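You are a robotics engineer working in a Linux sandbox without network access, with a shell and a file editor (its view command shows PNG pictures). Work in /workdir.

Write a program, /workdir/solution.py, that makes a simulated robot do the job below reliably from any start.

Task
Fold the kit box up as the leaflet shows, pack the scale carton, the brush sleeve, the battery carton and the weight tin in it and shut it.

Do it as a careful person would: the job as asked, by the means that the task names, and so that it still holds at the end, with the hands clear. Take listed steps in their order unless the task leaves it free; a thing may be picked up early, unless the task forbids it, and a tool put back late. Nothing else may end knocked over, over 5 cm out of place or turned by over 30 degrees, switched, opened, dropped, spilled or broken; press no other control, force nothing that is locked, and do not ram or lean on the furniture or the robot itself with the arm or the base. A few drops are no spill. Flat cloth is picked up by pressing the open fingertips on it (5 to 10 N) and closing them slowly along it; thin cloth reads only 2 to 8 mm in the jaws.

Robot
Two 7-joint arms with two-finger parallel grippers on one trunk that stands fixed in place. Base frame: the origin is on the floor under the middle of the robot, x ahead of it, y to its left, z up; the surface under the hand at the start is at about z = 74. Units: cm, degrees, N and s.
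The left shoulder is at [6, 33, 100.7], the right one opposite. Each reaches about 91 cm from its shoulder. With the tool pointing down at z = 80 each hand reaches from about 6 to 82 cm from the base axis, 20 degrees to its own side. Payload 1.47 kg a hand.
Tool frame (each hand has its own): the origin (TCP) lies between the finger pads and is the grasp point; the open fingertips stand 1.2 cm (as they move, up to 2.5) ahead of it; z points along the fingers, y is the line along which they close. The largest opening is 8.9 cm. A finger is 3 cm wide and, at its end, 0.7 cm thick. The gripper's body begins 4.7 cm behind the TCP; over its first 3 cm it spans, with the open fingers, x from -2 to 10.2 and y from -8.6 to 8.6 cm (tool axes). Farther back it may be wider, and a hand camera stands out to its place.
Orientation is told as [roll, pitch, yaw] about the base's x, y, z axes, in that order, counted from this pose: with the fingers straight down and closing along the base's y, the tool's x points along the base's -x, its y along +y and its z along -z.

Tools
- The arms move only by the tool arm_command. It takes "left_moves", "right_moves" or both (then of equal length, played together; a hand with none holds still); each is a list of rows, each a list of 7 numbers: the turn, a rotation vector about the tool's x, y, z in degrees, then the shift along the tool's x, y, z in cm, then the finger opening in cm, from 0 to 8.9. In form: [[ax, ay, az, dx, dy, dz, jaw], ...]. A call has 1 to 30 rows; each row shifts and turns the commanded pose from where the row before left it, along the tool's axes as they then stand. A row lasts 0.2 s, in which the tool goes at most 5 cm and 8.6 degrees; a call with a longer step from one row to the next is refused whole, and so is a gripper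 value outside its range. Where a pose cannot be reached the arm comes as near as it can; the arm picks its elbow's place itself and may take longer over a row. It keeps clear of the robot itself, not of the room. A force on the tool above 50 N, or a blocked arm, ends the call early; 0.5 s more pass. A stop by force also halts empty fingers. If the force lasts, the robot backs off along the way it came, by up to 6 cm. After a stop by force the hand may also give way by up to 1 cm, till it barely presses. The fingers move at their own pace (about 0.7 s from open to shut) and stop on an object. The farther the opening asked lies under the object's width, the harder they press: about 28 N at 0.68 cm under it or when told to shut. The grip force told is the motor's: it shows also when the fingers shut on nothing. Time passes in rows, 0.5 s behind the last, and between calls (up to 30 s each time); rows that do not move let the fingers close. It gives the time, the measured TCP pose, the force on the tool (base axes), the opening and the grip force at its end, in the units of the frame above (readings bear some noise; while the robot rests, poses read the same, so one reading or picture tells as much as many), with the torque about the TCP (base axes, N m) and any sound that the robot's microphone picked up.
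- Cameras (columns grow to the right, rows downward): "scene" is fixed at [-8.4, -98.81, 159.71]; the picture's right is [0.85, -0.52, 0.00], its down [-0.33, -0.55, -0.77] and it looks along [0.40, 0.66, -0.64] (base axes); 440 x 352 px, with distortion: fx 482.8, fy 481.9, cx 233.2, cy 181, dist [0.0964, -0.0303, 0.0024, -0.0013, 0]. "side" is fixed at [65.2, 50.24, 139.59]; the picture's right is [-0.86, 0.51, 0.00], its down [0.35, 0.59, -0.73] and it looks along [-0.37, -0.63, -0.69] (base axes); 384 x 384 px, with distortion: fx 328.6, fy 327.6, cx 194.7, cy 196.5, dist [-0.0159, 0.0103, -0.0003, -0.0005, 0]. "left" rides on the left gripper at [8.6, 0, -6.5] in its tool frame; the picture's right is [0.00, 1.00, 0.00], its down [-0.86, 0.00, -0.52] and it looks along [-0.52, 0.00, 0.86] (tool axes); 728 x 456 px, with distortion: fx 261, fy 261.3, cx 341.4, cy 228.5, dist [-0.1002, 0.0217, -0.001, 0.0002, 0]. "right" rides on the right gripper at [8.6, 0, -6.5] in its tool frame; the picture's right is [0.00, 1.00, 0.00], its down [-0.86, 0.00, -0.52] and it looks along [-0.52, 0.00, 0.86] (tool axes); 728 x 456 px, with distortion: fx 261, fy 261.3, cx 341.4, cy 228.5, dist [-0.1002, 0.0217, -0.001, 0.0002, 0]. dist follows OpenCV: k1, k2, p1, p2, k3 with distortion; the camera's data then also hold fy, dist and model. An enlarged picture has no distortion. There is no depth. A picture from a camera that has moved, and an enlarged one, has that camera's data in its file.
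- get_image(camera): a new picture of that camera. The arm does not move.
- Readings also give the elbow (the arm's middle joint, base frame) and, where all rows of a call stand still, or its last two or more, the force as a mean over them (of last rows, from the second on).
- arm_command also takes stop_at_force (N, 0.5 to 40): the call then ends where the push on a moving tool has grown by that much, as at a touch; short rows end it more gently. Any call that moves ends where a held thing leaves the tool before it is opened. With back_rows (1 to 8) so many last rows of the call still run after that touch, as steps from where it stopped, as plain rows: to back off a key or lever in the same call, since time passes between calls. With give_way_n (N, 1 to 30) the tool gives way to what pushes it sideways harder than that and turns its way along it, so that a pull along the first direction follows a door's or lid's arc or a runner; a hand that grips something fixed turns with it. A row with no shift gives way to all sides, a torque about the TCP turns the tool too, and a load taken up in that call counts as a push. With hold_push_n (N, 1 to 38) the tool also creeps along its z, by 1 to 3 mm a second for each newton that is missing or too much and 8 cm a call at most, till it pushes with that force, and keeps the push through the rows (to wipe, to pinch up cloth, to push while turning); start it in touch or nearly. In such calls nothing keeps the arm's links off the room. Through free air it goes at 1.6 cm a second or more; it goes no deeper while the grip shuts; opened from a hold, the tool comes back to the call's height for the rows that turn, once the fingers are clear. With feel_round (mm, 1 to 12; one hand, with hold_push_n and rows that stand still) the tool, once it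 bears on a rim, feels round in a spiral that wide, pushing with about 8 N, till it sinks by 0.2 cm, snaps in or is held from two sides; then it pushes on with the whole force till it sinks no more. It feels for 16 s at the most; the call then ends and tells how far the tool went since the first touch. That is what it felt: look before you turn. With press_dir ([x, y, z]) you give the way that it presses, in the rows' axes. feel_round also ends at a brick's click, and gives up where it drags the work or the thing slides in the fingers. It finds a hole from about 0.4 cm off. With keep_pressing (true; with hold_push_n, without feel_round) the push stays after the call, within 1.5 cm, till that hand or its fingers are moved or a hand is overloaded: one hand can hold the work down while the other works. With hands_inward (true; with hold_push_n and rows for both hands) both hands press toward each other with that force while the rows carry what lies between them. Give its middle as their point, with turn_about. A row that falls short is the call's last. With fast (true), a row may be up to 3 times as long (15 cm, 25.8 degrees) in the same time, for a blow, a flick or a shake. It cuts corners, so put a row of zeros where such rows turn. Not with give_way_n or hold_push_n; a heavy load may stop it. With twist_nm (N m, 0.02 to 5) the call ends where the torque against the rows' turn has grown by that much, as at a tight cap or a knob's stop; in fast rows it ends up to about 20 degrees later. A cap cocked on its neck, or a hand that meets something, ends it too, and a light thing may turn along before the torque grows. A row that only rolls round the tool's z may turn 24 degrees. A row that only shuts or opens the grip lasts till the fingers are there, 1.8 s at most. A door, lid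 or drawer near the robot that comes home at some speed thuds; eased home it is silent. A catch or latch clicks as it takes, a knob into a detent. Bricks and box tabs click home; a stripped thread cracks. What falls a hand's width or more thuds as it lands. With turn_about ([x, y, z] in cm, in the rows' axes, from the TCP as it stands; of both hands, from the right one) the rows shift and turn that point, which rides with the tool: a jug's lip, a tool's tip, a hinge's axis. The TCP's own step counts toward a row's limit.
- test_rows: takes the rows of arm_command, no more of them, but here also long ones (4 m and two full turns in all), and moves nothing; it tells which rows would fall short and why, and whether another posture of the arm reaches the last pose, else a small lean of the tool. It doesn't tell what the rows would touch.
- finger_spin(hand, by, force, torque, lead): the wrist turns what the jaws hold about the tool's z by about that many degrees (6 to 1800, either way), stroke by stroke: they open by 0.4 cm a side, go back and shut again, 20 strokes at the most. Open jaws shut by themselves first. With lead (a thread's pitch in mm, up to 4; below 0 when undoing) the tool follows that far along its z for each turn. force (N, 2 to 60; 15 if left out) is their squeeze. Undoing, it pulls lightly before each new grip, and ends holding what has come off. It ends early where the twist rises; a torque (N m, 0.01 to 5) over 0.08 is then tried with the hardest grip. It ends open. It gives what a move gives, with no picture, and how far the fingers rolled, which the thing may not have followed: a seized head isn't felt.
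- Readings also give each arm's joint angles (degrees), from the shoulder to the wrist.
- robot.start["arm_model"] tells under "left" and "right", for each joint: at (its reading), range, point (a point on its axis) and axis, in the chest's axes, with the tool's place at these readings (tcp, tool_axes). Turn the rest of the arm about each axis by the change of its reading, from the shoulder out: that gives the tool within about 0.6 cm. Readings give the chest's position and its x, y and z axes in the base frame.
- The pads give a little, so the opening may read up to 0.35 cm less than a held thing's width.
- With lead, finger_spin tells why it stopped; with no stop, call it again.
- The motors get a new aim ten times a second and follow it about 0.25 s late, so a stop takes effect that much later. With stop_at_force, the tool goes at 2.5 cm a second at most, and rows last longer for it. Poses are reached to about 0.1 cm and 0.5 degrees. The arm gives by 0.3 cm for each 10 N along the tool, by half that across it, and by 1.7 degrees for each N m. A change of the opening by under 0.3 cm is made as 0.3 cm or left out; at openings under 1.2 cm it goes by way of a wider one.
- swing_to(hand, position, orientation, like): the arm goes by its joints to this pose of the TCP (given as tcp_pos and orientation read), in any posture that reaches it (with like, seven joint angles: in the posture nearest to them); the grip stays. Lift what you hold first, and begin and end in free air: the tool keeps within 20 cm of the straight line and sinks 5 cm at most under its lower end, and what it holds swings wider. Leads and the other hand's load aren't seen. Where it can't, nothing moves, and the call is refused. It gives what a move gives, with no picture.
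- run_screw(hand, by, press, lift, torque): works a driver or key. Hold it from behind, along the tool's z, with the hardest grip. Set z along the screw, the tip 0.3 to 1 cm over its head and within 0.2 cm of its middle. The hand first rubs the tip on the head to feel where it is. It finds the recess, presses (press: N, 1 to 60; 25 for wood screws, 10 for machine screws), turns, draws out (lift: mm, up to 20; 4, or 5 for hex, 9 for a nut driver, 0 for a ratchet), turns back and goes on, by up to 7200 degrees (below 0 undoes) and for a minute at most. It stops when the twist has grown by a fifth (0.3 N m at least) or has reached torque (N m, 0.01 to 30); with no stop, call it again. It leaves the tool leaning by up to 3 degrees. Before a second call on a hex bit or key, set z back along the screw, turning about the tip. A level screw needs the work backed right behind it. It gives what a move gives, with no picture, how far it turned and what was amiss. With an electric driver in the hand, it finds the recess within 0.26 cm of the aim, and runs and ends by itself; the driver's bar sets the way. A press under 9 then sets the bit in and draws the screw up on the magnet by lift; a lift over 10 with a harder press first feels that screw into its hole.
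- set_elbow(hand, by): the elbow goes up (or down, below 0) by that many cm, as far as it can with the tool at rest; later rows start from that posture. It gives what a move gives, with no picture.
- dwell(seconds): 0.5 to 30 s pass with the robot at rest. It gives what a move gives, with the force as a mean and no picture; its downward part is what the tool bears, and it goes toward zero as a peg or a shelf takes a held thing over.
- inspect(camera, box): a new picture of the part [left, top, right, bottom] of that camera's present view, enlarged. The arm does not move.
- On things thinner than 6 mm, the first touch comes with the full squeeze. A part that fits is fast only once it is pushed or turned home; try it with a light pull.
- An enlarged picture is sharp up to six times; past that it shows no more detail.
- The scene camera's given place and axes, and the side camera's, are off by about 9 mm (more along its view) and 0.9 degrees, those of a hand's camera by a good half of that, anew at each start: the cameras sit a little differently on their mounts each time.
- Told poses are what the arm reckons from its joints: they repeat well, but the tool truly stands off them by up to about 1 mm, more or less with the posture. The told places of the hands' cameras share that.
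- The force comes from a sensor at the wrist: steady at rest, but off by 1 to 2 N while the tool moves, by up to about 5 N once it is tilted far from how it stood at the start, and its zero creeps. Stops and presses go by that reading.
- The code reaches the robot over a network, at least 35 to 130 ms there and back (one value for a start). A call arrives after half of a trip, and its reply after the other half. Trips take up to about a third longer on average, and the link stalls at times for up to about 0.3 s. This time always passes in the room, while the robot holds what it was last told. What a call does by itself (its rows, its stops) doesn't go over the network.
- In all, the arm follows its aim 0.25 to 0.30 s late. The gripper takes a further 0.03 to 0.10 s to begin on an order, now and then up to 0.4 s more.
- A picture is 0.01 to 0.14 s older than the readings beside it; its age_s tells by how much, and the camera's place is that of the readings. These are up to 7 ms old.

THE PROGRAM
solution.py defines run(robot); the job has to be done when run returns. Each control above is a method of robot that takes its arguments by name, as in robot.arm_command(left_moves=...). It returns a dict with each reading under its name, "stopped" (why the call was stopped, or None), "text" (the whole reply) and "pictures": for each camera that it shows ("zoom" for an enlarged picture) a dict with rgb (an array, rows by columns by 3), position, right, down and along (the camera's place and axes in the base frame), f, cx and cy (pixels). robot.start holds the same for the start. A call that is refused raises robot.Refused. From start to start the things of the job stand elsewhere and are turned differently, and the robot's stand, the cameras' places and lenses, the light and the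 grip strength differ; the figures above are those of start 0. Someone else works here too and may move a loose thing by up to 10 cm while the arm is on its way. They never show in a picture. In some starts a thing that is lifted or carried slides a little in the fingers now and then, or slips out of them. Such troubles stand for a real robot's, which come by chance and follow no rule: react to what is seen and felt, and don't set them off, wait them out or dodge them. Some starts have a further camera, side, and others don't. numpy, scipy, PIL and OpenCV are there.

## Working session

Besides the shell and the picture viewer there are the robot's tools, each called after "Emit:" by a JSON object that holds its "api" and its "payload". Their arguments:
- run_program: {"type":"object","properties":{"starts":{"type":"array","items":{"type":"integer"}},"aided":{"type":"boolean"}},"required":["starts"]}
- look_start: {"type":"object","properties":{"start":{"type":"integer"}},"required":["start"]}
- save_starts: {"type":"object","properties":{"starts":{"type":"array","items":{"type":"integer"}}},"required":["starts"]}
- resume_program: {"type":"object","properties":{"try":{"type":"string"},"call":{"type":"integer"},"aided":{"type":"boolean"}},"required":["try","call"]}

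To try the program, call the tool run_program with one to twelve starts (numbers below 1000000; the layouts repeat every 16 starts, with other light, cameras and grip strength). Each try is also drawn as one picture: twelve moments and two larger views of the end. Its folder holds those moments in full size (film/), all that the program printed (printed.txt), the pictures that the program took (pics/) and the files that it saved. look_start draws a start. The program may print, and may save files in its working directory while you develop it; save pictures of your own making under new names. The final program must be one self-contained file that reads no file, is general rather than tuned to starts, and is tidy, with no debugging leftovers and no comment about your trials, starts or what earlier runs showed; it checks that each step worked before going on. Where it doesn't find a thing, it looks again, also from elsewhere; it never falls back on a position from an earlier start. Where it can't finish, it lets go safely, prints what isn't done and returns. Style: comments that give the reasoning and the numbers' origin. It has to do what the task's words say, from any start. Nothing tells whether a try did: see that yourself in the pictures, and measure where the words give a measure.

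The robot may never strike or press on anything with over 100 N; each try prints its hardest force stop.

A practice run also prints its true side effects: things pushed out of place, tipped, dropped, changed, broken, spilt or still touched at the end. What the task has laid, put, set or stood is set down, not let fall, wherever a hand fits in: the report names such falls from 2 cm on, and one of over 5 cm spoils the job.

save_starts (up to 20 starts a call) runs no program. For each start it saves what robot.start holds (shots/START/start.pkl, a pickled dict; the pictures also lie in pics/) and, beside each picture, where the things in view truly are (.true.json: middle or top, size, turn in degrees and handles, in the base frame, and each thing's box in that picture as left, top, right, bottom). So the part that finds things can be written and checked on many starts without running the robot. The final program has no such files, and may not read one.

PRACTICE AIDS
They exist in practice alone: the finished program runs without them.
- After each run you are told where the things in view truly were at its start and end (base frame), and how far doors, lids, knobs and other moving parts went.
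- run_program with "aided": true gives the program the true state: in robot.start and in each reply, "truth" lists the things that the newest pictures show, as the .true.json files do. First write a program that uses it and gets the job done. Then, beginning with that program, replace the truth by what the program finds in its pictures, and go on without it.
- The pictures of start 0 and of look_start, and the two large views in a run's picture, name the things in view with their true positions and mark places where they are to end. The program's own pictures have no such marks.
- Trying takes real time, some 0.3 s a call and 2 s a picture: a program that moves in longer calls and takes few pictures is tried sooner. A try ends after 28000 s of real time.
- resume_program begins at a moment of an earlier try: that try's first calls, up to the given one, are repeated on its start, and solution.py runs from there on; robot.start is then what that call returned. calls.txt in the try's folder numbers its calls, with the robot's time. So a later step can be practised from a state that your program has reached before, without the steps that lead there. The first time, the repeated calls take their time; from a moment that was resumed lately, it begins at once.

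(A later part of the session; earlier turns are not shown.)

```bash
cd /workdir; cat src/d1_view.py src/d2_things.py
```

```text
# ---------------------------------------------------------------------------------- pictures

def hand_spheres(jaw):
    """A gripper as balls (x, y, z, radius) in tool axes: fingers, knuckles, body, then camera."""
    balls = [(x, jaw / 2 + 0.6, tip_ahead(jaw) - z, 0.95) for x in (-1, 0, 1) for z in (0.6, 1.6, 2.6, 3.6)]
    balls += [(0, jaw / 2 + 1.7, -1.8, 1.7), (0, 3.3 + 0.3 * jaw, -3.7, 2.4), (0, 2.5, -7, 3.4), (0, 2, -12, 4.2)]
    return np.array(balls + [(x, -y, z, r) for x, y, z, r in balls]
                    + [(0, 0, -17, 5), (0, 0, -23, 5.5), (-4.5, 0, -10, 2.7), (9.4, 0, -8.2, 2.6)])


class View:
    """One picture of a hand's camera, with the hands that may hide something in it."""
    OFFSETS = np.arange(-60, 61) * 0.05     # cm across a line at which its surroundings are read

    def __init__(self, picture, hand):
        self.picture, self.hand, self.rgb = picture, hand, picture['rgb']
        # Logarithms make contrasts independent of the light, and blue survives overexposure.
        self.log = np.log(self.rgb.astype(np.float32) + 10)
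        self.grey = self.log.mean(2)
        balls = []
        for each in (hand.link.left, hand.link.right):
            own = hand_spheres(each.width)[:-1 if each is hand else None]
            balls.append(np.c_[each.pose[0] + own[:, :3] @ each.pose[1].T, own[:, 3]])
        self.balls = np.vstack(balls)
        self.correct(hand.mount)

    def correct(self, mount):
        axes = np.array([self.picture[key] for key in ('right', 'down', 'along')]).T
        self.eye = vec(*self.picture['position']) + axes @ mount[:3]
        self.axes = axes @ Rotation.from_rotvec(mount[3:], degrees=True).as_matrix()

    def project(self, points):
        lens, d = self.picture, (points - self.eye) @ self.axes
        x, y = (d[..., i] / np.maximum(d[..., 2], 1e-3) for i in (0, 1))
        k1, k2, p1, p2, k3 = lens.get('dist', [0] * 5)
        r2 = np.minimum(x * x + y * y, 9)
        gain = 1 + r2 * (k1 + r2 * (k2 + r2 * k3))
        return np.stack([lens['f'] * (x * gain + 2 * p1 * x * y + p2 * (r2 + 2 * x * x)) + lens['cx'],
                         lens.get('fy', lens['f']) * (y * gain + p1 * (r2 + 2 * y * y) + 2 * p2 * x * y)
                         + lens['cy']], -1)

    def sample(self, image, points):
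        """An image's values at a 2-D array of points."""
        pixels = self.project(points).astype(np.float32)
        return cv2.remap(image, pixels, None, cv2.INTER_LINEAR, borderMode=cv2.BORDER_REPLICATE)

    def shows(self, points):
        """Which points lie inside the picture and behind no hand."""
        pixels = self.project(points)
        seen = ((pixels > 4) & (pixels < vec(*self.grey.shape[::-1]) - 5)).all(-1)
        way, far = unit(points - self.eye), norm(points - self.eye)
        for *centre, radius in self.balls:
            along = way @ (centre - self.eye)
            seen &= (along < 0) | (along > far) | (norm(centre - self.eye) ** 2 - along ** 2 > radius ** 2)
        return seen

    def evidence(self, points, runs, dark):
        """For short pieces of line: the direction across each, and how much the picture looks like
        that line (below 1, about 0 by chance) at each offset. Flat creases and slots are dark
        lines; any other edge shows as a change of brightness."""
        across = unit(np.cross(runs, points - self.eye))
        strips = (points[:, None, None] + across[:, None, None] * self.OFFSETS[:, None, None]
                  + runs[:, None, None] * np.linspace(-0.45, 0.45, 8)[:, None])
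        profile = self.sample(self.grey, strips.reshape(len(points), -1, 3))
        profile = profile.reshape(len(points), -1, 8).mean(2)
        soft = gaussian_filter1d(profile, 1.6, axis=1)
        line = np.maximum(np.minimum(np.roll(soft, 8, 1), np.roll(soft, -8, 1)) - soft, 0)
        edge = 6 * gaussian_filter1d(np.abs(gaussian_filter1d(profile, 1.0, axis=1, order=1)), 2.5, axis=1)
        strength = np.where(dark[:, None], line / (line + 0.04), edge / (edge + 0.12))
        return across, strength - gaussian_filter1d(strength, 14, axis=1)


# ------------------------------------------------------------------------------ seeing the box

def pieces(start, end):
    """A line cut into pieces of about 2 cm: their middles and their runs."""
    count = max(1, round(norm(end - start) / 2))
    return [(start + (end - start) * (k + 0.5) / count, (end - start) / count) for k in range(count)]


def panel_lines(name):
    """A panel's pieces of line as middles, runs, and kinds: cut edge, crease or slot."""
    corners = [vec(*corner, CARD / 2) for corner in PANELS[name][1]]
    if name == 'floor':
        lines = [(vec(s * 3.45, 7.05, CARD), vec(s * 7, 7.05, CARD), 'slot') for s in (-1, 1)]
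    else:
        lines = [(corners[-1], corners[0], 'crease')]
        joints = [CREASES[child][0] for child in CREASES if PANELS[child][0] == name]
        lines += [(a, b, 'cut') for a, b in zip(corners, corners[1:]) if norm(b - a) > 1
                  and not any(norm((a + b) / 2 - joint) < 0.5 for joint in joints)]
    return [np.array(column) for column in zip(*[
        (*piece, kind) for a, b, kind in lines for piece in pieces(a, b)])]


LINES = {name: panel_lines(name) for name in PANELS}


def box_lines(box, view, names=PANELS, changed={}):
    """The pieces of line of these panels that the view should show: middles, runs, and which of
    them are dark lines."""
    eye = box.local(view.eye)
    folded = {name: box.folded(name, changed) for name in PANELS}
    found = []
    for name in names:
        middles, runs, kinds = LINES[name]
        turn, shift = folded[name]
        middles, dark = middles @ turn.T + shift, kinds == 'slot'
        if name != 'floor':
            # A crease shows at the card's surface: inside the fold or outside, as the eye stands.
            crease = kinds == 'crease'
            faces = np.array([turn[:, 2], folded[PANELS[name][0]][0][:, 2]])
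            inside = (faces @ (eye - middles[0]) > 0).all()
            middles[crease] += (1 if inside else -1) * CARD / 2 * faces.sum(0) / max(1 + faces[0] @ faces[1], 0.7)
            dark |= crease & (faces[0] @ faces[1] > cos(15))
        found.append((middles, runs @ turn.T, dark))
    middles, runs, dark = map(np.concatenate, zip(*found))
    seen = view.shows(box.at(middles)) & (norm(np.cross(unit(runs), unit(middles - eye))) > 0.35)
    for name, (turn, shift) in folded.items():
        start, end = (eye - shift) @ turn, (middles - shift) @ turn
        part = (CARD / 2 - start[2]) / np.where(np.abs(end[:, 2] - start[2]) < 1e-6, 1e-6, end[:, 2] - start[2])
        hit = (start + (end - start) * part[:, None])[:, None, :2] - PANELS[name][1]
        sides = np.roll(PANELS[name][1], -1, 0) - PANELS[name][1]
        turning = np.sign(sides[:, 0] * hit[..., 1] - sides[:, 1] * hit[..., 0])
        seen &= ~((np.abs(turning.sum(1)) == len(sides)) & (part > 0) & ((1 - part) * norm(end - start) > 0.7))
    return box.at(middles[seen]), runs[seen] @ box.axes.T, dark[seen]


def search_blank(view):
    """Find the flat blank anywhere on the table by its creases and slots: (score, pose)."""
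    scale = 4       # pixels a cm
    masks = np.zeros((2, 32 * scale, 46 * scale), np.float32)
    for middles, runs, kinds in LINES.values():
        for middle, run in zip(middles[kinds != 'cut'], runs[kinds != 'cut']):
            ends = [tuple(int(round(x)) for x in ((middle + k * run)[1::-1] + (30, 16)) * scale) for k in (-0.5, 0.5)]
            cv2.line(masks[int(abs(run[1]) > abs(run[0]))], *ends, 1)
    u, v = np.meshgrid(np.arange(-36, 36, 1 / scale), np.arange(-52, 38, 1 / scale), indexing='ij')
    best = 0, (0, 0, 0)
    for yaw in sweep(-51, 51, 1.5):
        points = Box((43, -16, yaw)).at(np.stack([u, v, np.full_like(u, CARD)], -1))
        grey, score = view.sample(view.grey, points), 0
        for k in (0, 1):
            soft = gaussian_filter1d(gaussian_filter1d(grey, 0.6 * scale, axis=k), 0.15 * scale, axis=1 - k)
            line = np.minimum(np.roll(soft, 2, 1 - k), np.roll(soft, -2, 1 - k)) - soft
            score = score + cv2.matchTemplate(np.clip(line / 0.03, 0, 1), masks[k], cv2.TM_CCORR)
        i, j = np.unravel_index(score.argmax(), score.shape)
        if score[i, j] / masks.sum() > best[0]:
            best = score[i, j] / masks.sum(), (*points[i + 16 * scale, j + 30 * scale, :2], yaw)
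    return best


def calibrate(box, views, hands):
    """Fit the flat blank's pose and the errors of both cameras' mounts to several views. The errors
    turn with the hand while the blank stays, which tells them apart."""
    def apply(x):
        box.pose = x[:3].copy()
        for hand, mount in zip(hands, x[3:].reshape(-1, 6)):
            hand.mount = mount.copy()
        for view in views:
            view.correct(view.hand.mount)

    x = np.r_[box.pose, np.zeros(12)]
    for window in (1.2, 0.6, 0.3):
        apply(x)
        marks = []
        for view in views:
            points, runs, dark = box_lines(box, view)
            points, runs = points[dark], runs[dark]
            across, table = view.evidence(points, runs, dark[dark])
            table[:, np.abs(View.OFFSETS) > window] = 0
            found = view.project(points + across * View.OFFSETS[table.argmax(1), None])
            run = unit(view.project(points + runs / 10) - view.project(points))
            normal = run[:, ::-1] * (1, -1) * norm(points - view.eye)[:, None] / view.picture['f']
            good = table.max(1) > 0.15
            marks.append((box.local(points[good]), found[good], normal[good]))

        def misses(x):
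            apply(x)
            # Lines are found to about 0.06 cm; mounts are off by less than 0.8 cm and degrees.
            return np.concatenate([((view.project(box.at(points)) - found) * normal).sum(1) / 0.06
                                   for view, (points, found, normal) in zip(views, marks)] + [x[3:] / 0.8])

        x = least_squares(misses, x, loss='cauchy', f_scale=1 + 2 * window).x
    apply(x)


def fit_pose(box, view, reach, turn=None):
    """Move the box by up to reach cm to where its lines fit the view best; give the evidence per
    piece of line, a little less where few are seen."""
    points, runs, dark = box_lines(box, view)
    if len(points) < 10:
        return 0.0
    across, table = view.evidence(points, runs, dark)
    arm = points - box.at(0, 0, 0)
    effect = np.c_[across[:, :2], (np.cross(UP, arm) * across).sum(1) * np.radians(1)]
    change = np.zeros(3)
    for span, angle in ((reach, turn or 3 * reach), (0.2, 0.8)):
        steps = np.linspace(-1, 1, 17)
        tries = change + np.stack(np.meshgrid(steps, steps, steps), -1).reshape(-1, 3) * (span, span, angle)
        index = np.rint(tries @ effect.T / 0.05).astype(int).clip(-50, 50) + 60
        scores = table[np.arange(len(points)), index].sum(1) / (len(points) + 10)
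        change = tries[scores.argmax()]
    box.pose = box.pose + change
    return scores.max()


def fit_angle(box, view, name, low, high):
    """Set a crease to the angle at which the panels that hang on it fit the view best."""
    moved = [name]
    for other, (parent, _) in PANELS.items():
        if parent in moved:
            moved.append(other)
    angles, scores = sweep(low, high, 1), []
    for angle in angles:
        points, runs, dark = box_lines(box, view, moved, {name: angle})
        scores.append(view.evidence(points, runs, dark)[1][:, 60].sum() if len(points) else 0)
    box.angles[name] = angles[np.argmax(scores)]
    return max(scores)


# ---------------------------------------------------------------------- seeing the other things

SIZES = {'scale carton': (10.0, 5.6, 2.1), 'brush sleeve': (9.6, 2.2, 1.7),
         'battery carton': (4.8, 2.4, 1.7), 'weight tin': (4.2, 4.2, 1.9), 'board': (29.0, 17.0, 0.9)}
# Colours as log(red / green), log(blue / green), read from pictures. The scale carton is dark grey.
COLOURS = {'brush sleeve': vec(-0.45, 0.02), 'battery carton': vec(-0.55, -0.46),
           'weight tin': vec(0.85, -0.14), 'board': vec(-0.08, -0.28), 'card or table': vec(0.27, -0.36)}


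def grid(middle, reach, step):
    """A level square of points."""
    count = int(reach / step)
    x, y = np.meshgrid(*[np.arange(-count, count + 1) * step] * 2, indexing='ij')
    return middle + np.stack([x, y, 0 * x], -1)


def rectangle(length, width):
    """Points round a rectangle, a centimetre apart at most."""
    corners = np.array([(1, 1, 0), (1, -1, 0), (-1, -1, 0), (-1, 1, 0)]) * (length, width, 0) / 2
    return np.array([a + (b - a) * t for a, b in zip(corners, np.roll(corners, 1, 0))
                     for t in sweep(0, 1, 1 / norm(b - a))])


def outline(name, place, yaw):
    """Points round a thing's foot."""
    length, width, _ = SIZES[name]
    if name == 'weight tin':
        return place + np.array([rot(UP, a) @ U for a in range(0, 360, 20)]) * width / 2
    return place + rectangle(length, width) @ rot(UP, yaw).T


def likeness(view, name, points):
    """How much the picture looks like a thing at these points: 1 for its colour, -1 for any other.
    White print and glare may be anything, and so may what is hidden."""
    log = cv2.GaussianBlur(view.sample(view.log, points), (0, 0), 0.7)
    colour = log[..., ::2] - log[..., 1:2]
    misfits, depths = {'grey': norm(colour)}, {}
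    for other, typical in COLOURS.items():
        # Shadow deepens a colour, and gloss pales that of the goods.
        palest = 0.2 if other == name != 'board' else 0.7
        depths[other] = np.clip(colour @ typical / (typical @ typical), palest, 1.5)
        misfits[other] = norm(colour - depths[other][..., None] * typical)
    share = dict(zip(misfits, softmax(-np.array([*misfits.values()]) / 0.04, axis=0)))
    white = share['grey'] * expit((log.mean(-1) - 4.9) / 0.1)
    if name == 'scale carton':
        own, sure = share['grey'] - white, 1
    elif name == 'board':
        own = 1 - share['card or table'] - white
        sure = 1 - share['grey'] - share['weight tin']
    else:
        own, sure = share[name], np.minimum(depths[name] / 0.6, 1)
    return (own * sure + 0.2 * white - (1 - own - white)) * view.shows(points)


def find_thing(view, name, middle, reach, level):
    """Look for a thing around a point: (score, place of its foot, yaw). The score is how much its
    outline has its colour, less how much the surroundings do. level tells the ground's height."""
    length, width, height = SIZES[name]
    step, size = width / 12, length / 2 + width
    points = grid(vec(*middle[:2], level(middle) + height * 0.7), reach + size, step)
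    like = likeness(view, name, points).astype(np.float32)
    patch, best = grid(np.zeros(3), size, step), (-np.inf,)
    for yaw in range(0, 180, 6):
        beyond = (np.abs(patch @ rot(UP, yaw))[..., :2] - (length / 2, width / 2)).max(-1) / width
        inside, ring = [(mask / mask.sum()).astype(np.float32)
                        for mask in (beyond < 0, (beyond > 0.2) & (beyond < 0.5))]
        score = cv2.filter2D(like, -1, inside) - cv2.filter2D(np.maximum(like, 0), -1, ring)
        score[norm(points[..., :2] - middle[:2]) > reach] = -np.inf
        best = max(best, (score.max(), *points.reshape(-1, 3)[score.argmax(), :2], yaw))

    # The side faces show too, so fit the whole body's outline as the camera sees it.
    start, foot = vec(*best[1:]), level(vec(*best[1:3], 0))
    points = grid(vec(*start[:2], foot + height), size, step / 2)
    like = likeness(view, name, points)

    def beyond_outline(change):
        x, y, yaw = start + change
        top = outline(name, vec(x, y, foot + height), yaw)
        bottom = view.eye + (top - UP * height - view.eye) * (1 - height / (view.eye[2] - foot))
        planes = np.unique(ConvexHull(np.vstack([top, bottom])[:, :2]).equations.round(3), axis=0)
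        return (points[..., :2] @ planes[:, :2].T + planes[:, 2]).max(-1)

    fit = minimize(lambda change: -(like * expit(-4 * beyond_outline(change) / step)).sum(), np.zeros(3),
                   method='Nelder-Mead', bounds=[(-1.2, 1.2), (-1.2, 1.2), (-12, 12)],
                   options=dict(initial_simplex=np.diag([0.4, 0.4, 4, 0])[:, :3], xatol=0.03, fatol=1))
    beyond = beyond_outline(fit.x) / step
    score = like[beyond < 0].mean() - np.maximum(like, 0)[(beyond > 1.5) & (beyond < 4)].mean()
    x, y, yaw = start + fit.x
    return score, vec(x, y, foot), yaw


def find_leaflet(views):
    """The foot of the leaflet's stand, where brown table ends and white paper begins, as
    (contrast, x at y = 0, slope)."""
    x, y = np.meshgrid(np.arange(48, 90, 0.25), np.arange(-35, 15), indexing='ij')
    best = (0, np.inf, 0)
    for slope in sweep(-0.3, 0.3, 0.02):
        points = np.stack([x + slope * y, y, np.full_like(x, TABLE)], -1)
        total = 0
        for view in views:
            log = view.sample(view.log, points)
            step = gaussian_filter1d(log[..., 2] - log[..., 0], 2.5, axis=0, order=1) * 6
            total = total + np.clip(step, -0.3, 0.3) * view.shows(points)
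        profile = total.mean(1) / len(views)
        best = max(best, (profile.max(), x[profile.argmax(), 0], slope))
    return best
```

```bash
cd /workdir; cat src/d3_eyes.py src/f_pack.py dev.py ed.py mk2.sh
```

```text
class Eyes:
    """What the robot knows of the table, and the looks that keep it up to date."""

    def __init__(self, robot):
        self.link = Link(robot)
        self.left, self.right = self.link.left, self.link.right
        self.box = self.board = self.leaflet = None

    def view(self, hand):
        return View(self.link.call('get_image', camera=hand.name)['pictures'][hand.name], hand)

    def survey(self):
        """Find the blank, the board and the leaflet, and learn how the cameras sit."""
        def view_from(hand, place, camera):
            hand.travel(place + shift, tool(camera))
            return self.view(hand)

        for hand in (self.right, self.left):
            hand.home()
        for shift in (vec(0, 0, 0), vec(-4, -4, 0), vec(3, 4, 0)):
            views = []
            for hand, y in ((self.right, -18), (self.left, -2)):
                outward = V * hand.side
                views += [view_from(hand, vec(42, y, 104) - 6 * outward, -outward),
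                          view_from(hand, vec(50, y, 104), U),
                          view_from(hand, vec(42, y, 104) + 6 * outward, outward)]
                if hand is self.right:
                    score, pose = max(search_blank(view) for view in views[1:])
                if score > 0.33:    # chance reaches 0.25
                    # Only views from two heights tell a camera's shift from its tilt.
                    views.append(view_from(hand, Box(pose).at(0, 4 * hand.side - 4, 11), outward))
                hand.travel(vec(44, 29 * hand.side - 5, 104), tool(outward))
            if score <= 0.33:
                continue
            self.box = Box(pose)
            calibrate(self.box, views, (self.right, self.left))
            agreeing = sum(fit_pose(Box(self.box.pose), view, 0.2) > 0.15 for view in views)
            contrast, *self.leaflet = find_leaflet(views[::2])
            score, *self.board = find_thing(self.view(self.left), 'board', vec(46, 16, 0), 16, lambda _: TABLE)
            if agreeing >= len(views) - 1 and contrast > 0.05 and score > 0.4:
                return
        raise Failed('the blank, the board and the leaflet are not all to be seen')

    def board_edge(self, x):
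        """How near the board comes to a box that stands at this x."""
        points = outline('board', *self.board)
        away = np.abs(points[:, 0] - x)
        return points[away < away.min() + 8, 1].min()

    def level(self, point):
        """The height of the ground at a point: the box's floor, the board or the table."""
        place, yaw = self.board
        if (np.abs(self.box.local(point)[:2]) < (9.65, 7.65)).all():
            return TABLE + CARD
        on_board = (np.abs((point - place) @ rot(UP, yaw))[:2] < vec(*SIZES['board'][:2]) / 2).all()
        return TABLE + on_board * SIZES['board'][2]

    def track(self, view):
        """Bring the box's pose up to date; tell whether the view shows the box. A fit that is only
        fair may rest on a few of its lines, so then try wherever someone may have pushed it."""
        box, start = self.box, self.box.pose.copy()
        score = fit_pose(box, view, 1.5)
        if score < 0.22:
            near, fits = box.pose, []
            for shift in grid(np.zeros(3), 10, 2.5).reshape(-1, 3):
                box.pose = start + shift
                fits.append((fit_pose(box, view, 1.5, turn=12), *box.pose))
            box.pose = vec(*max(fits)[1:])
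            far = fit_pose(box, view, 1.0)
            score, box.pose = (far, box.pose) if far > score + 0.04 else (score, near)
        if score < 0.1:
            box.pose = start
        return score >= 0.1

    def look(self, hand, place, camera, scan={}):
        """Find the box from a place over it, and measure creases between two limits each."""
        for shift in (vec(0, 0, 0), vec(0, 0, 6), vec(-4, 4 * hand.side, 8)):
            hand.travel(*self.box.put(vec(*place) + shift, tool(camera)))
            view = self.view(hand)
            if self.track(view):
                for name, limits in scan.items():
                    fit_angle(self.box, view, name, *limits)
                return view
        raise Failed('the box is not to be seen')

    def find_good(self, name):
        """Look for a good in the box, then on and around the board: (view, place, yaw)."""
        view = self.look(self.left, (0, -3, 22), V)
        score, place, yaw = find_thing(view, name, self.box.at(0, 0, 0), 10, self.level)
        others = [(vec(0, -1, 22), V, 17), (vec(-4, -4, 24), U, 20), (vec(0, 6, 30), V, 30)]
        while score < 0.3:
            if not others:
                raise Failed(f'the {name} is not to be seen')
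            offset, camera, reach = others.pop(0)
            self.left.travel(self.board[0] + offset, tool(camera), 8.9)
            view = self.view(self.left)
            score, *board = find_thing(view, 'board', self.board[0], 11, lambda _: TABLE)
            if score > 0.5:
                self.board = board
            score, place, yaw = find_thing(view, name, self.board[0], reach, self.level)
        return view, place, yaw


# Each good's place in the box and the way its length runs there. In this order there is room for
# the fingers beside each, and all stay clear of the lid's wings and flap.
PLACES = {'scale carton': (vec(-3.8, -0.3, CARD), V), 'brush sleeve': (vec(1.9, -0.3, CARD), V),
          'battery carton': (vec(5.8, -3.1, CARD), U), 'weight tin': (vec(5.8, 1.9, CARD), U)}


def grip_height(name):
    """The TCP's height over a good's foot, with the fingertips 0.8 clear of the ground."""
    return 0.8 + tip_ahead(SIZES[name][1])


class Packer(Folder):
    def choose_grip(self, view, name, place, yaw):
        """The grip whose fingers keep clearest of the walls and the other goods, as
        (shift from the good's middle, the camera's side, opening)."""
        length, width, _ = SIZES[name]
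        obstacles = [self.box.at(rectangle(19.3, 14.6))]
        for other in PLACES:
            score, *found = find_thing(view, other, place, 11, self.level)
            if other != name and score > 0.3:
                obstacles.append(outline(other, *found))
        obstacles = np.vstack(obstacles)

        def merit(grip):
            shift, camera, jaw = grip
            x, y, _ = np.abs((obstacles - place - shift) @ tool(camera)).T
            gap = np.maximum(x - 1.6, np.abs(y - jaw / 2 - 0.65) - 0.65).min()
            return min(gap, 0.6) - 0.05 * norm(shift) + 0.1 * jaw + 0.05 * camera[1]

        # The camera stays off the side of the arm's own shoulder, where the last joint ends.
        yaws = range(-60, 100, 30) if name == 'weight tin' else [(yaw + 65) % 180 - 65]
        ways = [rot(UP, a) @ U for a in yaws]
        spare = 0 if name == 'weight tin' else length / 2 - 1.5
        return max(((way * spare * part, way, width + room) for way in ways
                    for part in (0, -0.5, 0.5, -1, 1) for room in (2.4, 1.2)), key=merit)

    def holding(self):
        """The fingers go on to the opening asked unless something is between them."""
        return self.left.width > self.left.jaw + 0.12

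    def pick(self, view, name, place, yaw):
        hand, width = self.left, SIZES[name][1]
        shift, camera, jaw = self.choose_grip(view, name, place, yaw)
        shift = shift + UP * grip_height(name)
        hand.travel(place + shift + UP * 10, tool(camera), jaw)
        if hand.move(place + shift + UP * 2.5, stop_at_force=5):
            raise Failed(f'something is in the way over the {name}')
        # Someone may have moved it meanwhile: look once more from just above.
        score, now, turned = find_thing(self.view(hand), name, place, 10, self.level)
        if score > 0.3:
            if norm(now - place) > 1 or name != 'weight tin' and abs(sin(turned - yaw)) > sin(15):
                raise Failed(f'the {name} has moved')
            place = now
        hand.move(place + shift + UP * 2)
        if hand.move(place + shift, stop_at_force=5) and hand.pose[0][2] > (place + shift)[2] + 0.5:
            raise Failed(f'a finger lands on something beside the {name}')
        hand.grip(width + 0.3)
        # 0.3 under its width is a gentle grip; lying on its side, a carton is narrower.
        for under in (0.3, 0.7, 1.1):
            hand.grip(width - under)
            if self.holding():
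                break
        hand.move(vec(*hand.aim[0][:2], TABLE + 7 + grip_height(name)), step=1.5)     # over the walls

    def set_down(self, name):
        hand, box = self.left, self.box
        goal, way = PLACES[name]
        goal, axes, off = goal + UP * grip_height(name), tool(way), np.zeros(3)
        for _ in range(4):
            hand.travel(*box.put(vec(*goal[:2] - off[:2], 7 + grip_height(name)), axes))
            if not self.holding():
                raise Failed(f'the {name} is not in the hand')
            # The box may have been moved, and the good may have slid in the fingers.
            view, tcp, before = self.view(hand), hand.pose[0], box.pose
            self.track(view)
            score, held, _ = find_thing(view, name, tcp, 4.5, lambda _: tcp[2] - grip_height(name))
            if score > 0.25:
                off = way * ((held - tcp) @ box.axes @ way)
            if norm(box.pose[:2] - before[:2]) > 1.5:
                continue
            hand.move(box.at(vec(*goal[:2] - off[:2], 7 + grip_height(name))))
            if not hand.move(box.at(goal - off + UP * 1.2), stop_at_force=4):
                hand.move(box.at(goal - off - UP * 0.6), step=0.2, stop_at_force=3)
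            if box.local(hand.pose[0])[2] < goal[2] + 2.6:      # any higher, it is on a wall
                hand.grip(SIZES[name][1] + 0.6)
                hand.shift(UP * 8, step=2)
                return
            hand.come_off(UP * 3)
        raise Failed(f'the {name} does not go into the box')

    def put_back(self):
        """Set what the left hand holds down on the middle of the board."""
        hand = self.left
        hand.travel(self.board[0] + UP * 12, tool(V))
        hand.shift(UP * -9, stop_at_force=3)
        hand.grip(hand.width + 1)
        hand.shift(UP * 10, step=2)

    def pack(self, name):
        """Fetch a good from wherever it lies, until it is seen at its place in the box."""
        goal, way = PLACES[name]
        for tries in range(9):
            view, place, yaw = self.find_good(name)
            edge = self.box.local(outline(name, place, yaw))
            inside = (np.abs(edge[:, :2]) < (9.5, 7.5)).all()
            # If it has fallen into the box and cannot be bettered, it is packed all the same.
            if inside and (norm(self.box.local(place) - goal) < 1.5 or tries > 4):
                return
            try:
                self.pick(view, name, place, yaw)
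                self.set_down(name)
            except Failed as error:
                print('Trying again:', error)
                if self.holding():
                    self.put_back()
                self.left.withdraw()
        raise Failed(f'the {name} does not get into the box')

    def stand_clear(self):
        """Let go of everything and take both hands up and away."""
        for hand in (self.left, self.right):
            try:
                if hand.width > CARD / 2:
                    hand.grip(min(hand.width + 2, 8.9))
                hand.withdraw()
                hand.move(vec(38, 28 * hand.side, 102))
            except Failed as error:
                print(f'The {hand.name} hand stays where it is:', error)


def run(robot):
    job = Packer(robot)
    steps = [('lay the blank straight', job.place_blank), ('fold the tray', job.fold_tray),
             ('fold the lid', job.fold_lid),
             *[('pack the ' + name, partial(job.pack, name)) for name in PLACES],
             ('shut the lid', job.shut)]
    try:
        while steps:
            steps[0][1]()
            steps.pop(0)
        print('The box is folded, packed and shut.')
    except Failed as error:
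        print(f'Stopped because {error}. Not done:', '; '.join(name for name, _ in steps))
    job.stand_clear()


# ---- development hooks
import pickle, sys, os
from PIL import Image
TRUTH = {}
NAMES = {'near side': 'right side', 'far side': 'left side', 'near wing': 'right lid wing', 'far wing': 'left lid wing', 'flap': 'lid flap',
         'near front ear': 'right front ear', 'far front ear': 'left front ear', 'near back ear': 'right back ear', 'far back ear': 'left back ear'}
def true_pose():
    t = TRUTH['kit box']; pose = vec(*t['centre'][:2], (t['yaw'] + 360) % 360 - 180)
    return pose
def true_angles():
    return {n: TRUTH['kit box ' + NAMES.get(n, n)]['now'] for n in CREASES if 'kit box ' + NAMES.get(n, n) in TRUTH}
LOG = open('log.txt', 'w'); COUNT = [0, 0]; TOLD = {}; JOB = []
def say(*a): print(*a, file=LOG, flush=True)
def record(job, hand, p, tag):
    COUNT[1] += 1; box = getattr(job, 'box', None)
    pickle.dump(dict(p, tag=tag, hand=hand.name, truth=dict(TRUTH), call=COUNT[0], mount=hand.mount, state=box and (box.pose.copy(), dict(box.angles)), jaws=(job.left.jaw, job.right.jaw),
                     read={k: v for k, v in job.link.reading.items() if k.startswith(('left_', 'right_'))}), open(f'p{COUNT[0]:04d}.pkl', 'wb'))
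_call = Link.call
def call(self, control, **kw):
    r = _call(self, control, **kw); COUNT[0] += 1
    for t in r.get('truth') or []: TRUTH[t['name']] = t
    f = sys._getframe(1); names = []
    while f:
        if isinstance(f.f_locals.get('self'), Eyes):
            if not JOB: JOB.append(f.f_locals['self'])
            names.append(f'{f.f_code.co_name}:{f.f_lineno}')
        f = f.f_back
    box = getattr(JOB[0], 'box', None) if JOB else None
    out = f"{COUNT[0]} t{self.reading['time']:.0f} {names[0] if names else ''} {control if control != 'arm_command' else ''}"
    for h in (self.left, self.right):
        if h.name + '_moves' in kw or control == 'dwell' and norm(h.force) > 2:
            p, F = (box.local(h.pose[0]), h.force @ box.axes) if box else (h.pose[0], h.force)
            out += f" {h.name[0].upper()}({p[0]:.1f} {p[1]:.1f} {p[2]:.1f}) F({F[0]:.0f} {F[1]:.0f} {F[2]:.0f}) w{h.width}"
    if 'kit box' in TRUTH:
        now = {''.join(w[0] for w in n.split()) if ' ' in n else n: round(a) for n, a in true_angles().items()}
        now = {**{(n.replace('near ', 'n').replace('far ', 'f').replace('front ear', 'fe').replace('back ear', 'be').replace('front wall', 'fw').replace('wall top', 'wt').replace('inner wall', 'iw').replace('back wall', 'bw')): round(a) for n, a in true_angles().items()}}
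        now['box'] = ','.join(f'{x:g}' for x in true_pose()) + (f"/{TRUTH['kit box']['tilt']}" if TRUTH['kit box']['tilt'] else '')
        for n in PLACES:
            if n in TRUTH: now[n.split()[0]] = ','.join(f'{x:g}' for x in (*TRUTH[n]['centre'], TRUTH[n]['yaw'], TRUTH[n]['tilt']))
        out += ''.join(f' {k}={v}' for k, v in now.items() if TOLD.get(k, 0) != v); TOLD.update(now)
    if r.get('stopped'): out += ' STOP ' + r['stopped'][:90].replace('stopped in ', '').replace('the force on the tool changed by as much as was asked', 'touch').split(';')[0]
    if r.get('heard'): out += f" HEARD {r['heard']}"
    for k in r:
        if 'out of reach' in k: out += f' SHORT {r[k]}'
    say(out)
    return r
Link.call = call

_view = Eyes.view
def view(self, hand):
    w = _view(self, hand); record(self, hand, w.picture, sys._getframe(1).f_code.co_name + ' ' + sys._getframe(2).f_code.co_name); return w
Eyes.view = view
def r1(x): return ','.join(f'{a:.1f}' for a in x)
_track = Eyes.track
def track(self, w):
    before = self.box.pose.copy(); ok = _track(self, w); b = Box(self.box.pose); b.angles = self.box.angles
    say(f'  see {COUNT[0]} {fit_pose(b, w, 0.1):.2f} ' + (f'err {r1(self.box.pose - true_pose())}' if 'kit box' in TRUTH else f'at {r1(self.box.pose)}') + ('' if ok else ' LOST') + (' JUMP' if norm((self.box.pose - before)[:2]) > 1.5 else '')); return ok
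Eyes.track = track
_fit_angle = fit_angle
def fit_angle(box, w, name, *a):
    s = _fit_angle(box, w, name, *a); say(f'  angle {name} {box.angles[name]:.0f} ({s:.1f}) true {true_angles().get(name)}'); return s
_find_thing = find_thing
def find_thing(w, name, *a):
    s, p, yaw = _find_thing(w, name, *a); t = TRUTH.get(name.replace('board', 'goods board'))
    if sys._getframe(1).f_code.co_name != 'choose_grip': say(f'  thing {name} {s:.2f} ' + (f"err {r1((p - t['centre'])[:2])} {(yaw - t['yaw'] + 45) % 90 - 45:.0f}" if t else f'at {r1(p)} {yaw:.0f}'))
    return s, p, yaw
_survey = Eyes.survey
def survey(self):
    _survey(self); say('  survey', r1(self.box.pose), 'leaflet', self.leaflet, 'mounts', r1(self.left.mount), r1(self.right.mount))
Eyes.survey = survey
_print = print
def print(*a, **k):
    _print(*a, **k)
    if 'file' not in k: _print('  PRINT', *a, file=LOG, flush=True)
class Ed:
    def __init__(s,f): s.f='/workdir/src/'+f; s.t=open(s.f).read()
    def sub(s,a,b):
        assert s.t.count(a)==1,(a,s.t.count(a)); s.t=s.t.replace(a,b); open(s.f,'w').write(s.t)
    def rep(s,a,b,new):
        i=s.t.index(a); j=s.t.index(b,i) if b else len(s.t); s.t=s.t[:i]+new+s.t[j:]; open(s.f,'w').write(s.t)
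#!/bin/sh
cd /workdir; cat src/*.py dev.py "$@" > solution.py; python3 -m py_compile solution.py
```

```bash
cd /workdir
cat lg.py; ls runs/060_start23 | head -20; grep -n "raise_back_wall\|push_lid\|hold:" runs/060_start23/log.txt | cut -c1-210 | tail -60
```

```text
import sys,re,glob
# lg.py RUN [from] [to] [all]: lines with events only
d=sorted(glob.glob(f'runs/{sys.argv[1]}*'))[-1]; a=int(sys.argv[2]) if len(sys.argv)>2 else 0; b=int(sys.argv[3]) if len(sys.argv)>3 else 9999
for l in open(d+'/log.txt'):
    m=re.match(r'(\d+) t',l)
    if m:
        n=int(m.group(1))
        if not a<=n<=b: continue
        if len(sys.argv)<=4 and not re.search(r'=|STOP|HEARD|SHORT',l): continue
    elif not a<=n<=b: continue
    print(re.sub(r':\d+','',l.rstrip()).replace('  ',' ').replace(' get_image','')[:200])
calls.txt
film
film.png
log.txt
p0007.pkl
p0010.pkl
p0013.pkl
p0016.pkl
p0021.pkl
p0024.pkl
p0027.pkl
p0030.pkl
p0033.pkl
p0038.pkl
p0047.pkl
p0052.pkl
p0060.pkl
p0072.pkl
p0084.pkl
p0096.pkl
58:53 t85 hold:808  L(0.0 4.6 12.0) F(0 -0 -0) w0.0
59:54 t86 hold:808  L(0.0 4.6 12.0) F(-0 -0 -0) w0.0
60:55 t91 hold:809  L(-0.0 4.6 3.7) F(0 -0 0) w0.0
61:56 t94 hold:811  L(0.1 4.5 3.0) F(-9 12 36) w0.0 box=45.8,-17.1,0
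62:57 t95 hold:813  L(0.0 4.5 3.0) F(-0 -0 35) w0.0
208:182 t358 hold:808  R(-0.0 -6.0 11.4) F(-0 0 -0) w0.0
209:183 t359 hold:808  R(-0.1 -6.1 11.6) F(-0 0 0) w0.0
210:184 t363 hold:809  R(-0.1 -6.1 3.3) F(-0 0 0) w0.0
211:185 t366 hold:811  R(0.1 -6.1 2.3) F(-11 -1 34) w0.0 box=45.6,-16.5,0
212:186 t367 hold:813  R(0.0 -6.1 2.3) F(-3 2 37) w0.0
322:283 t581 hold:808  L(-0.0 -16.0 11.6) F(-0 -1 -0) w0.0
323:284 t582 hold:808  L(-0.1 -16.2 11.6) F(0 -1 -1) w0.0
324:285 t586 hold:809  L(0.0 -16.2 3.4) F(0 -1 -0) w0.0
325:286 t588 hold:811  L(0.2 -16.6 2.4) F(-9 11 36) w0.0 box=46.3,-7.6,0
326:287 t590 hold:813  L(0.2 -16.5 2.4) F(-0 -1 34) w0.0
468:413 t824 hold:808  L(3.0 7.0 17.4) F(-0 -1 -1) w0.0
469:414 t824 hold:808  L(3.0 7.0 17.4) F(-0 -1 -0) w0.0
470:415 t828 hold:809  L(3.0 7.0 9.1) F(-0 -1 -0) w0.0
471:416 t831 hold:811  L(3.1 6.7 8.4) F(-12 5 34) w0.0 wt=91 iw=89 box=46,-7.2,0
472:417 t832 hold:813  L(3.1 6.7 8.3) F(-5 0 35) w0.0 wt=93 iw=88 nside=90 fside=90
477:421 t840 raise_back_wall:1094  R(-1.9 -30.0 11.2) F(-0 0 0) w6.01
478:422 t841 raise_back_wall:1094  R(-2.1 -30.2 11.1) F(-0 1 0) w6.01
479:423 t842 raise_back_wall:1095  R(-2.2 -28.6 5.3) F(-0 1 0) w6.01
480:424 t844 raise_back_wall:1096  R(-2.1 -28.4 4.4) F(-1 0 1) w1.52
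481:425 t845 raise_back_wall:1097  R(-2.1 -28.3 4.5) F(-1 3 2) w0.31 flap=74
482:426 t849 raise_back_wall:1099  R(-2.1 -16.8 19.8) F(-1 -0 -1) w0.27 lid=12 flap=67 box=46.1,-7.2,0/1
483:427 t853 raise_back_wall:1100 dwell L(3.2 6.9 8.3) F(-4 0 35) w0.0 lid=11
484:428 t855 raise_back_wall:1101  R(-2.0 -24.6 13.2) F(1 4 -1) w0.31 lid=2 flap=71 box=46.1,-7.2,0
485:429 t856 raise_back_wall:1102  R(-2.1 -24.7 13.2) F(-0 1 0) w4.02 lid=0 flap=70
486:430 t857 raise_back_wall:1103  R(-2.1 -24.0 18.2) F(-0 1 0) w4.02
487:431 t858 push_lid:1081  R(-3.6 -29.8 12.9) F(-0 1 0) w0.0
488:432 t859 push_lid:1081  R(-3.4 -29.8 13.0) F(-1 1 0) w0.0
489:433 t861 push_lid:1082  R(-3.5 -29.9 3.9) F(-0 0 1) w0.0 lid=-2 flap=84
490:434 t868 push_lid:1083  R(-3.4 -8.0 19.1) F(-0 -0 1) w0.0 wt=93 lid=7 flap=70 fbe=88 box=46.8,-3.1,0/7 scale=54.6,13.3,75.9,-90,0 battery=40.6,14.2,75.7,-90,0
491:435 t869 push_lid:1083  R(-3.4 -5.2 18.5) F(0 -0 1) w0.0 bw=75 lid=8 box=46.9,-3.1,0/10
492:436 t880 raise_back_wall:1105 dwell
493:437 t882 raise_back_wall:1106  R(-3.4 -24.3 12.1) F(-0 1 0) w0.0 lid=1 fbe=85 box=46.9,-3.1,0
494:438 t883 raise_back_wall:1107  R(-3.4 -24.3 18.1) F(-0 1 0) w0.0 bw=32
500:442 t888 raise_back_wall:1110  R(-4.0 -32.0 25.9) F(-1 1 1) w0.0
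501:443 t889 raise_back_wall:1110  R(-3.9 -32.0 26.0) F(0 1 1) w0.0
649:554 t1049 hold:808  L(3.1 7.1 17.3) F(-0 -1 -0) w0.0
650:555 t1050 hold:808  L(2.9 7.0 17.3) F(-0 -1 -0) w0.0
651:556 t1054 hold:809  L(2.9 7.0 9.0) F(-1 -1 -0) w0.0
652:557 t1056 hold:811  L(3.1 6.8 8.3) F(-12 4 34) w0.0 wt=94 box=47.1,-3.2,0 scale=43.3,-3.7,75.3,-91,0 brush=49,-3.3,75.1,-90,0 battery=53,-6.6,75.1,180,0 weight=52.9,-1.4,75.2,-180,0
653:558 t1058 hold:813  L(3.1 6.8 8.3) F(-4 0 35) w0.0
658:562 t1066 push_lid:1081  R(-3.5 -29.7 12.9) F(0 1 1) w0.0
659:563 t1066 push_lid:1081  R(-3.5 -29.8 12.9) F(0 1 1) w0.0
660:564 t1068 push_lid:1082  R(-3.5 -29.8 3.8) F(0 0 1) w0.0
661:565 t1075 push_lid:1083  R(-3.4 -8.2 19.1) F(0 -1 1) w0.0 lid=9 brush=49,-3.3,75.1,-91,0 battery=53,-6.5,75.1,180,0 weight=53,-1.4,75.2,-180,0
662:566 t1076 push_lid:1083  R(-3.4 -7.4 19.0) F(0 -0 1) w0.0
```

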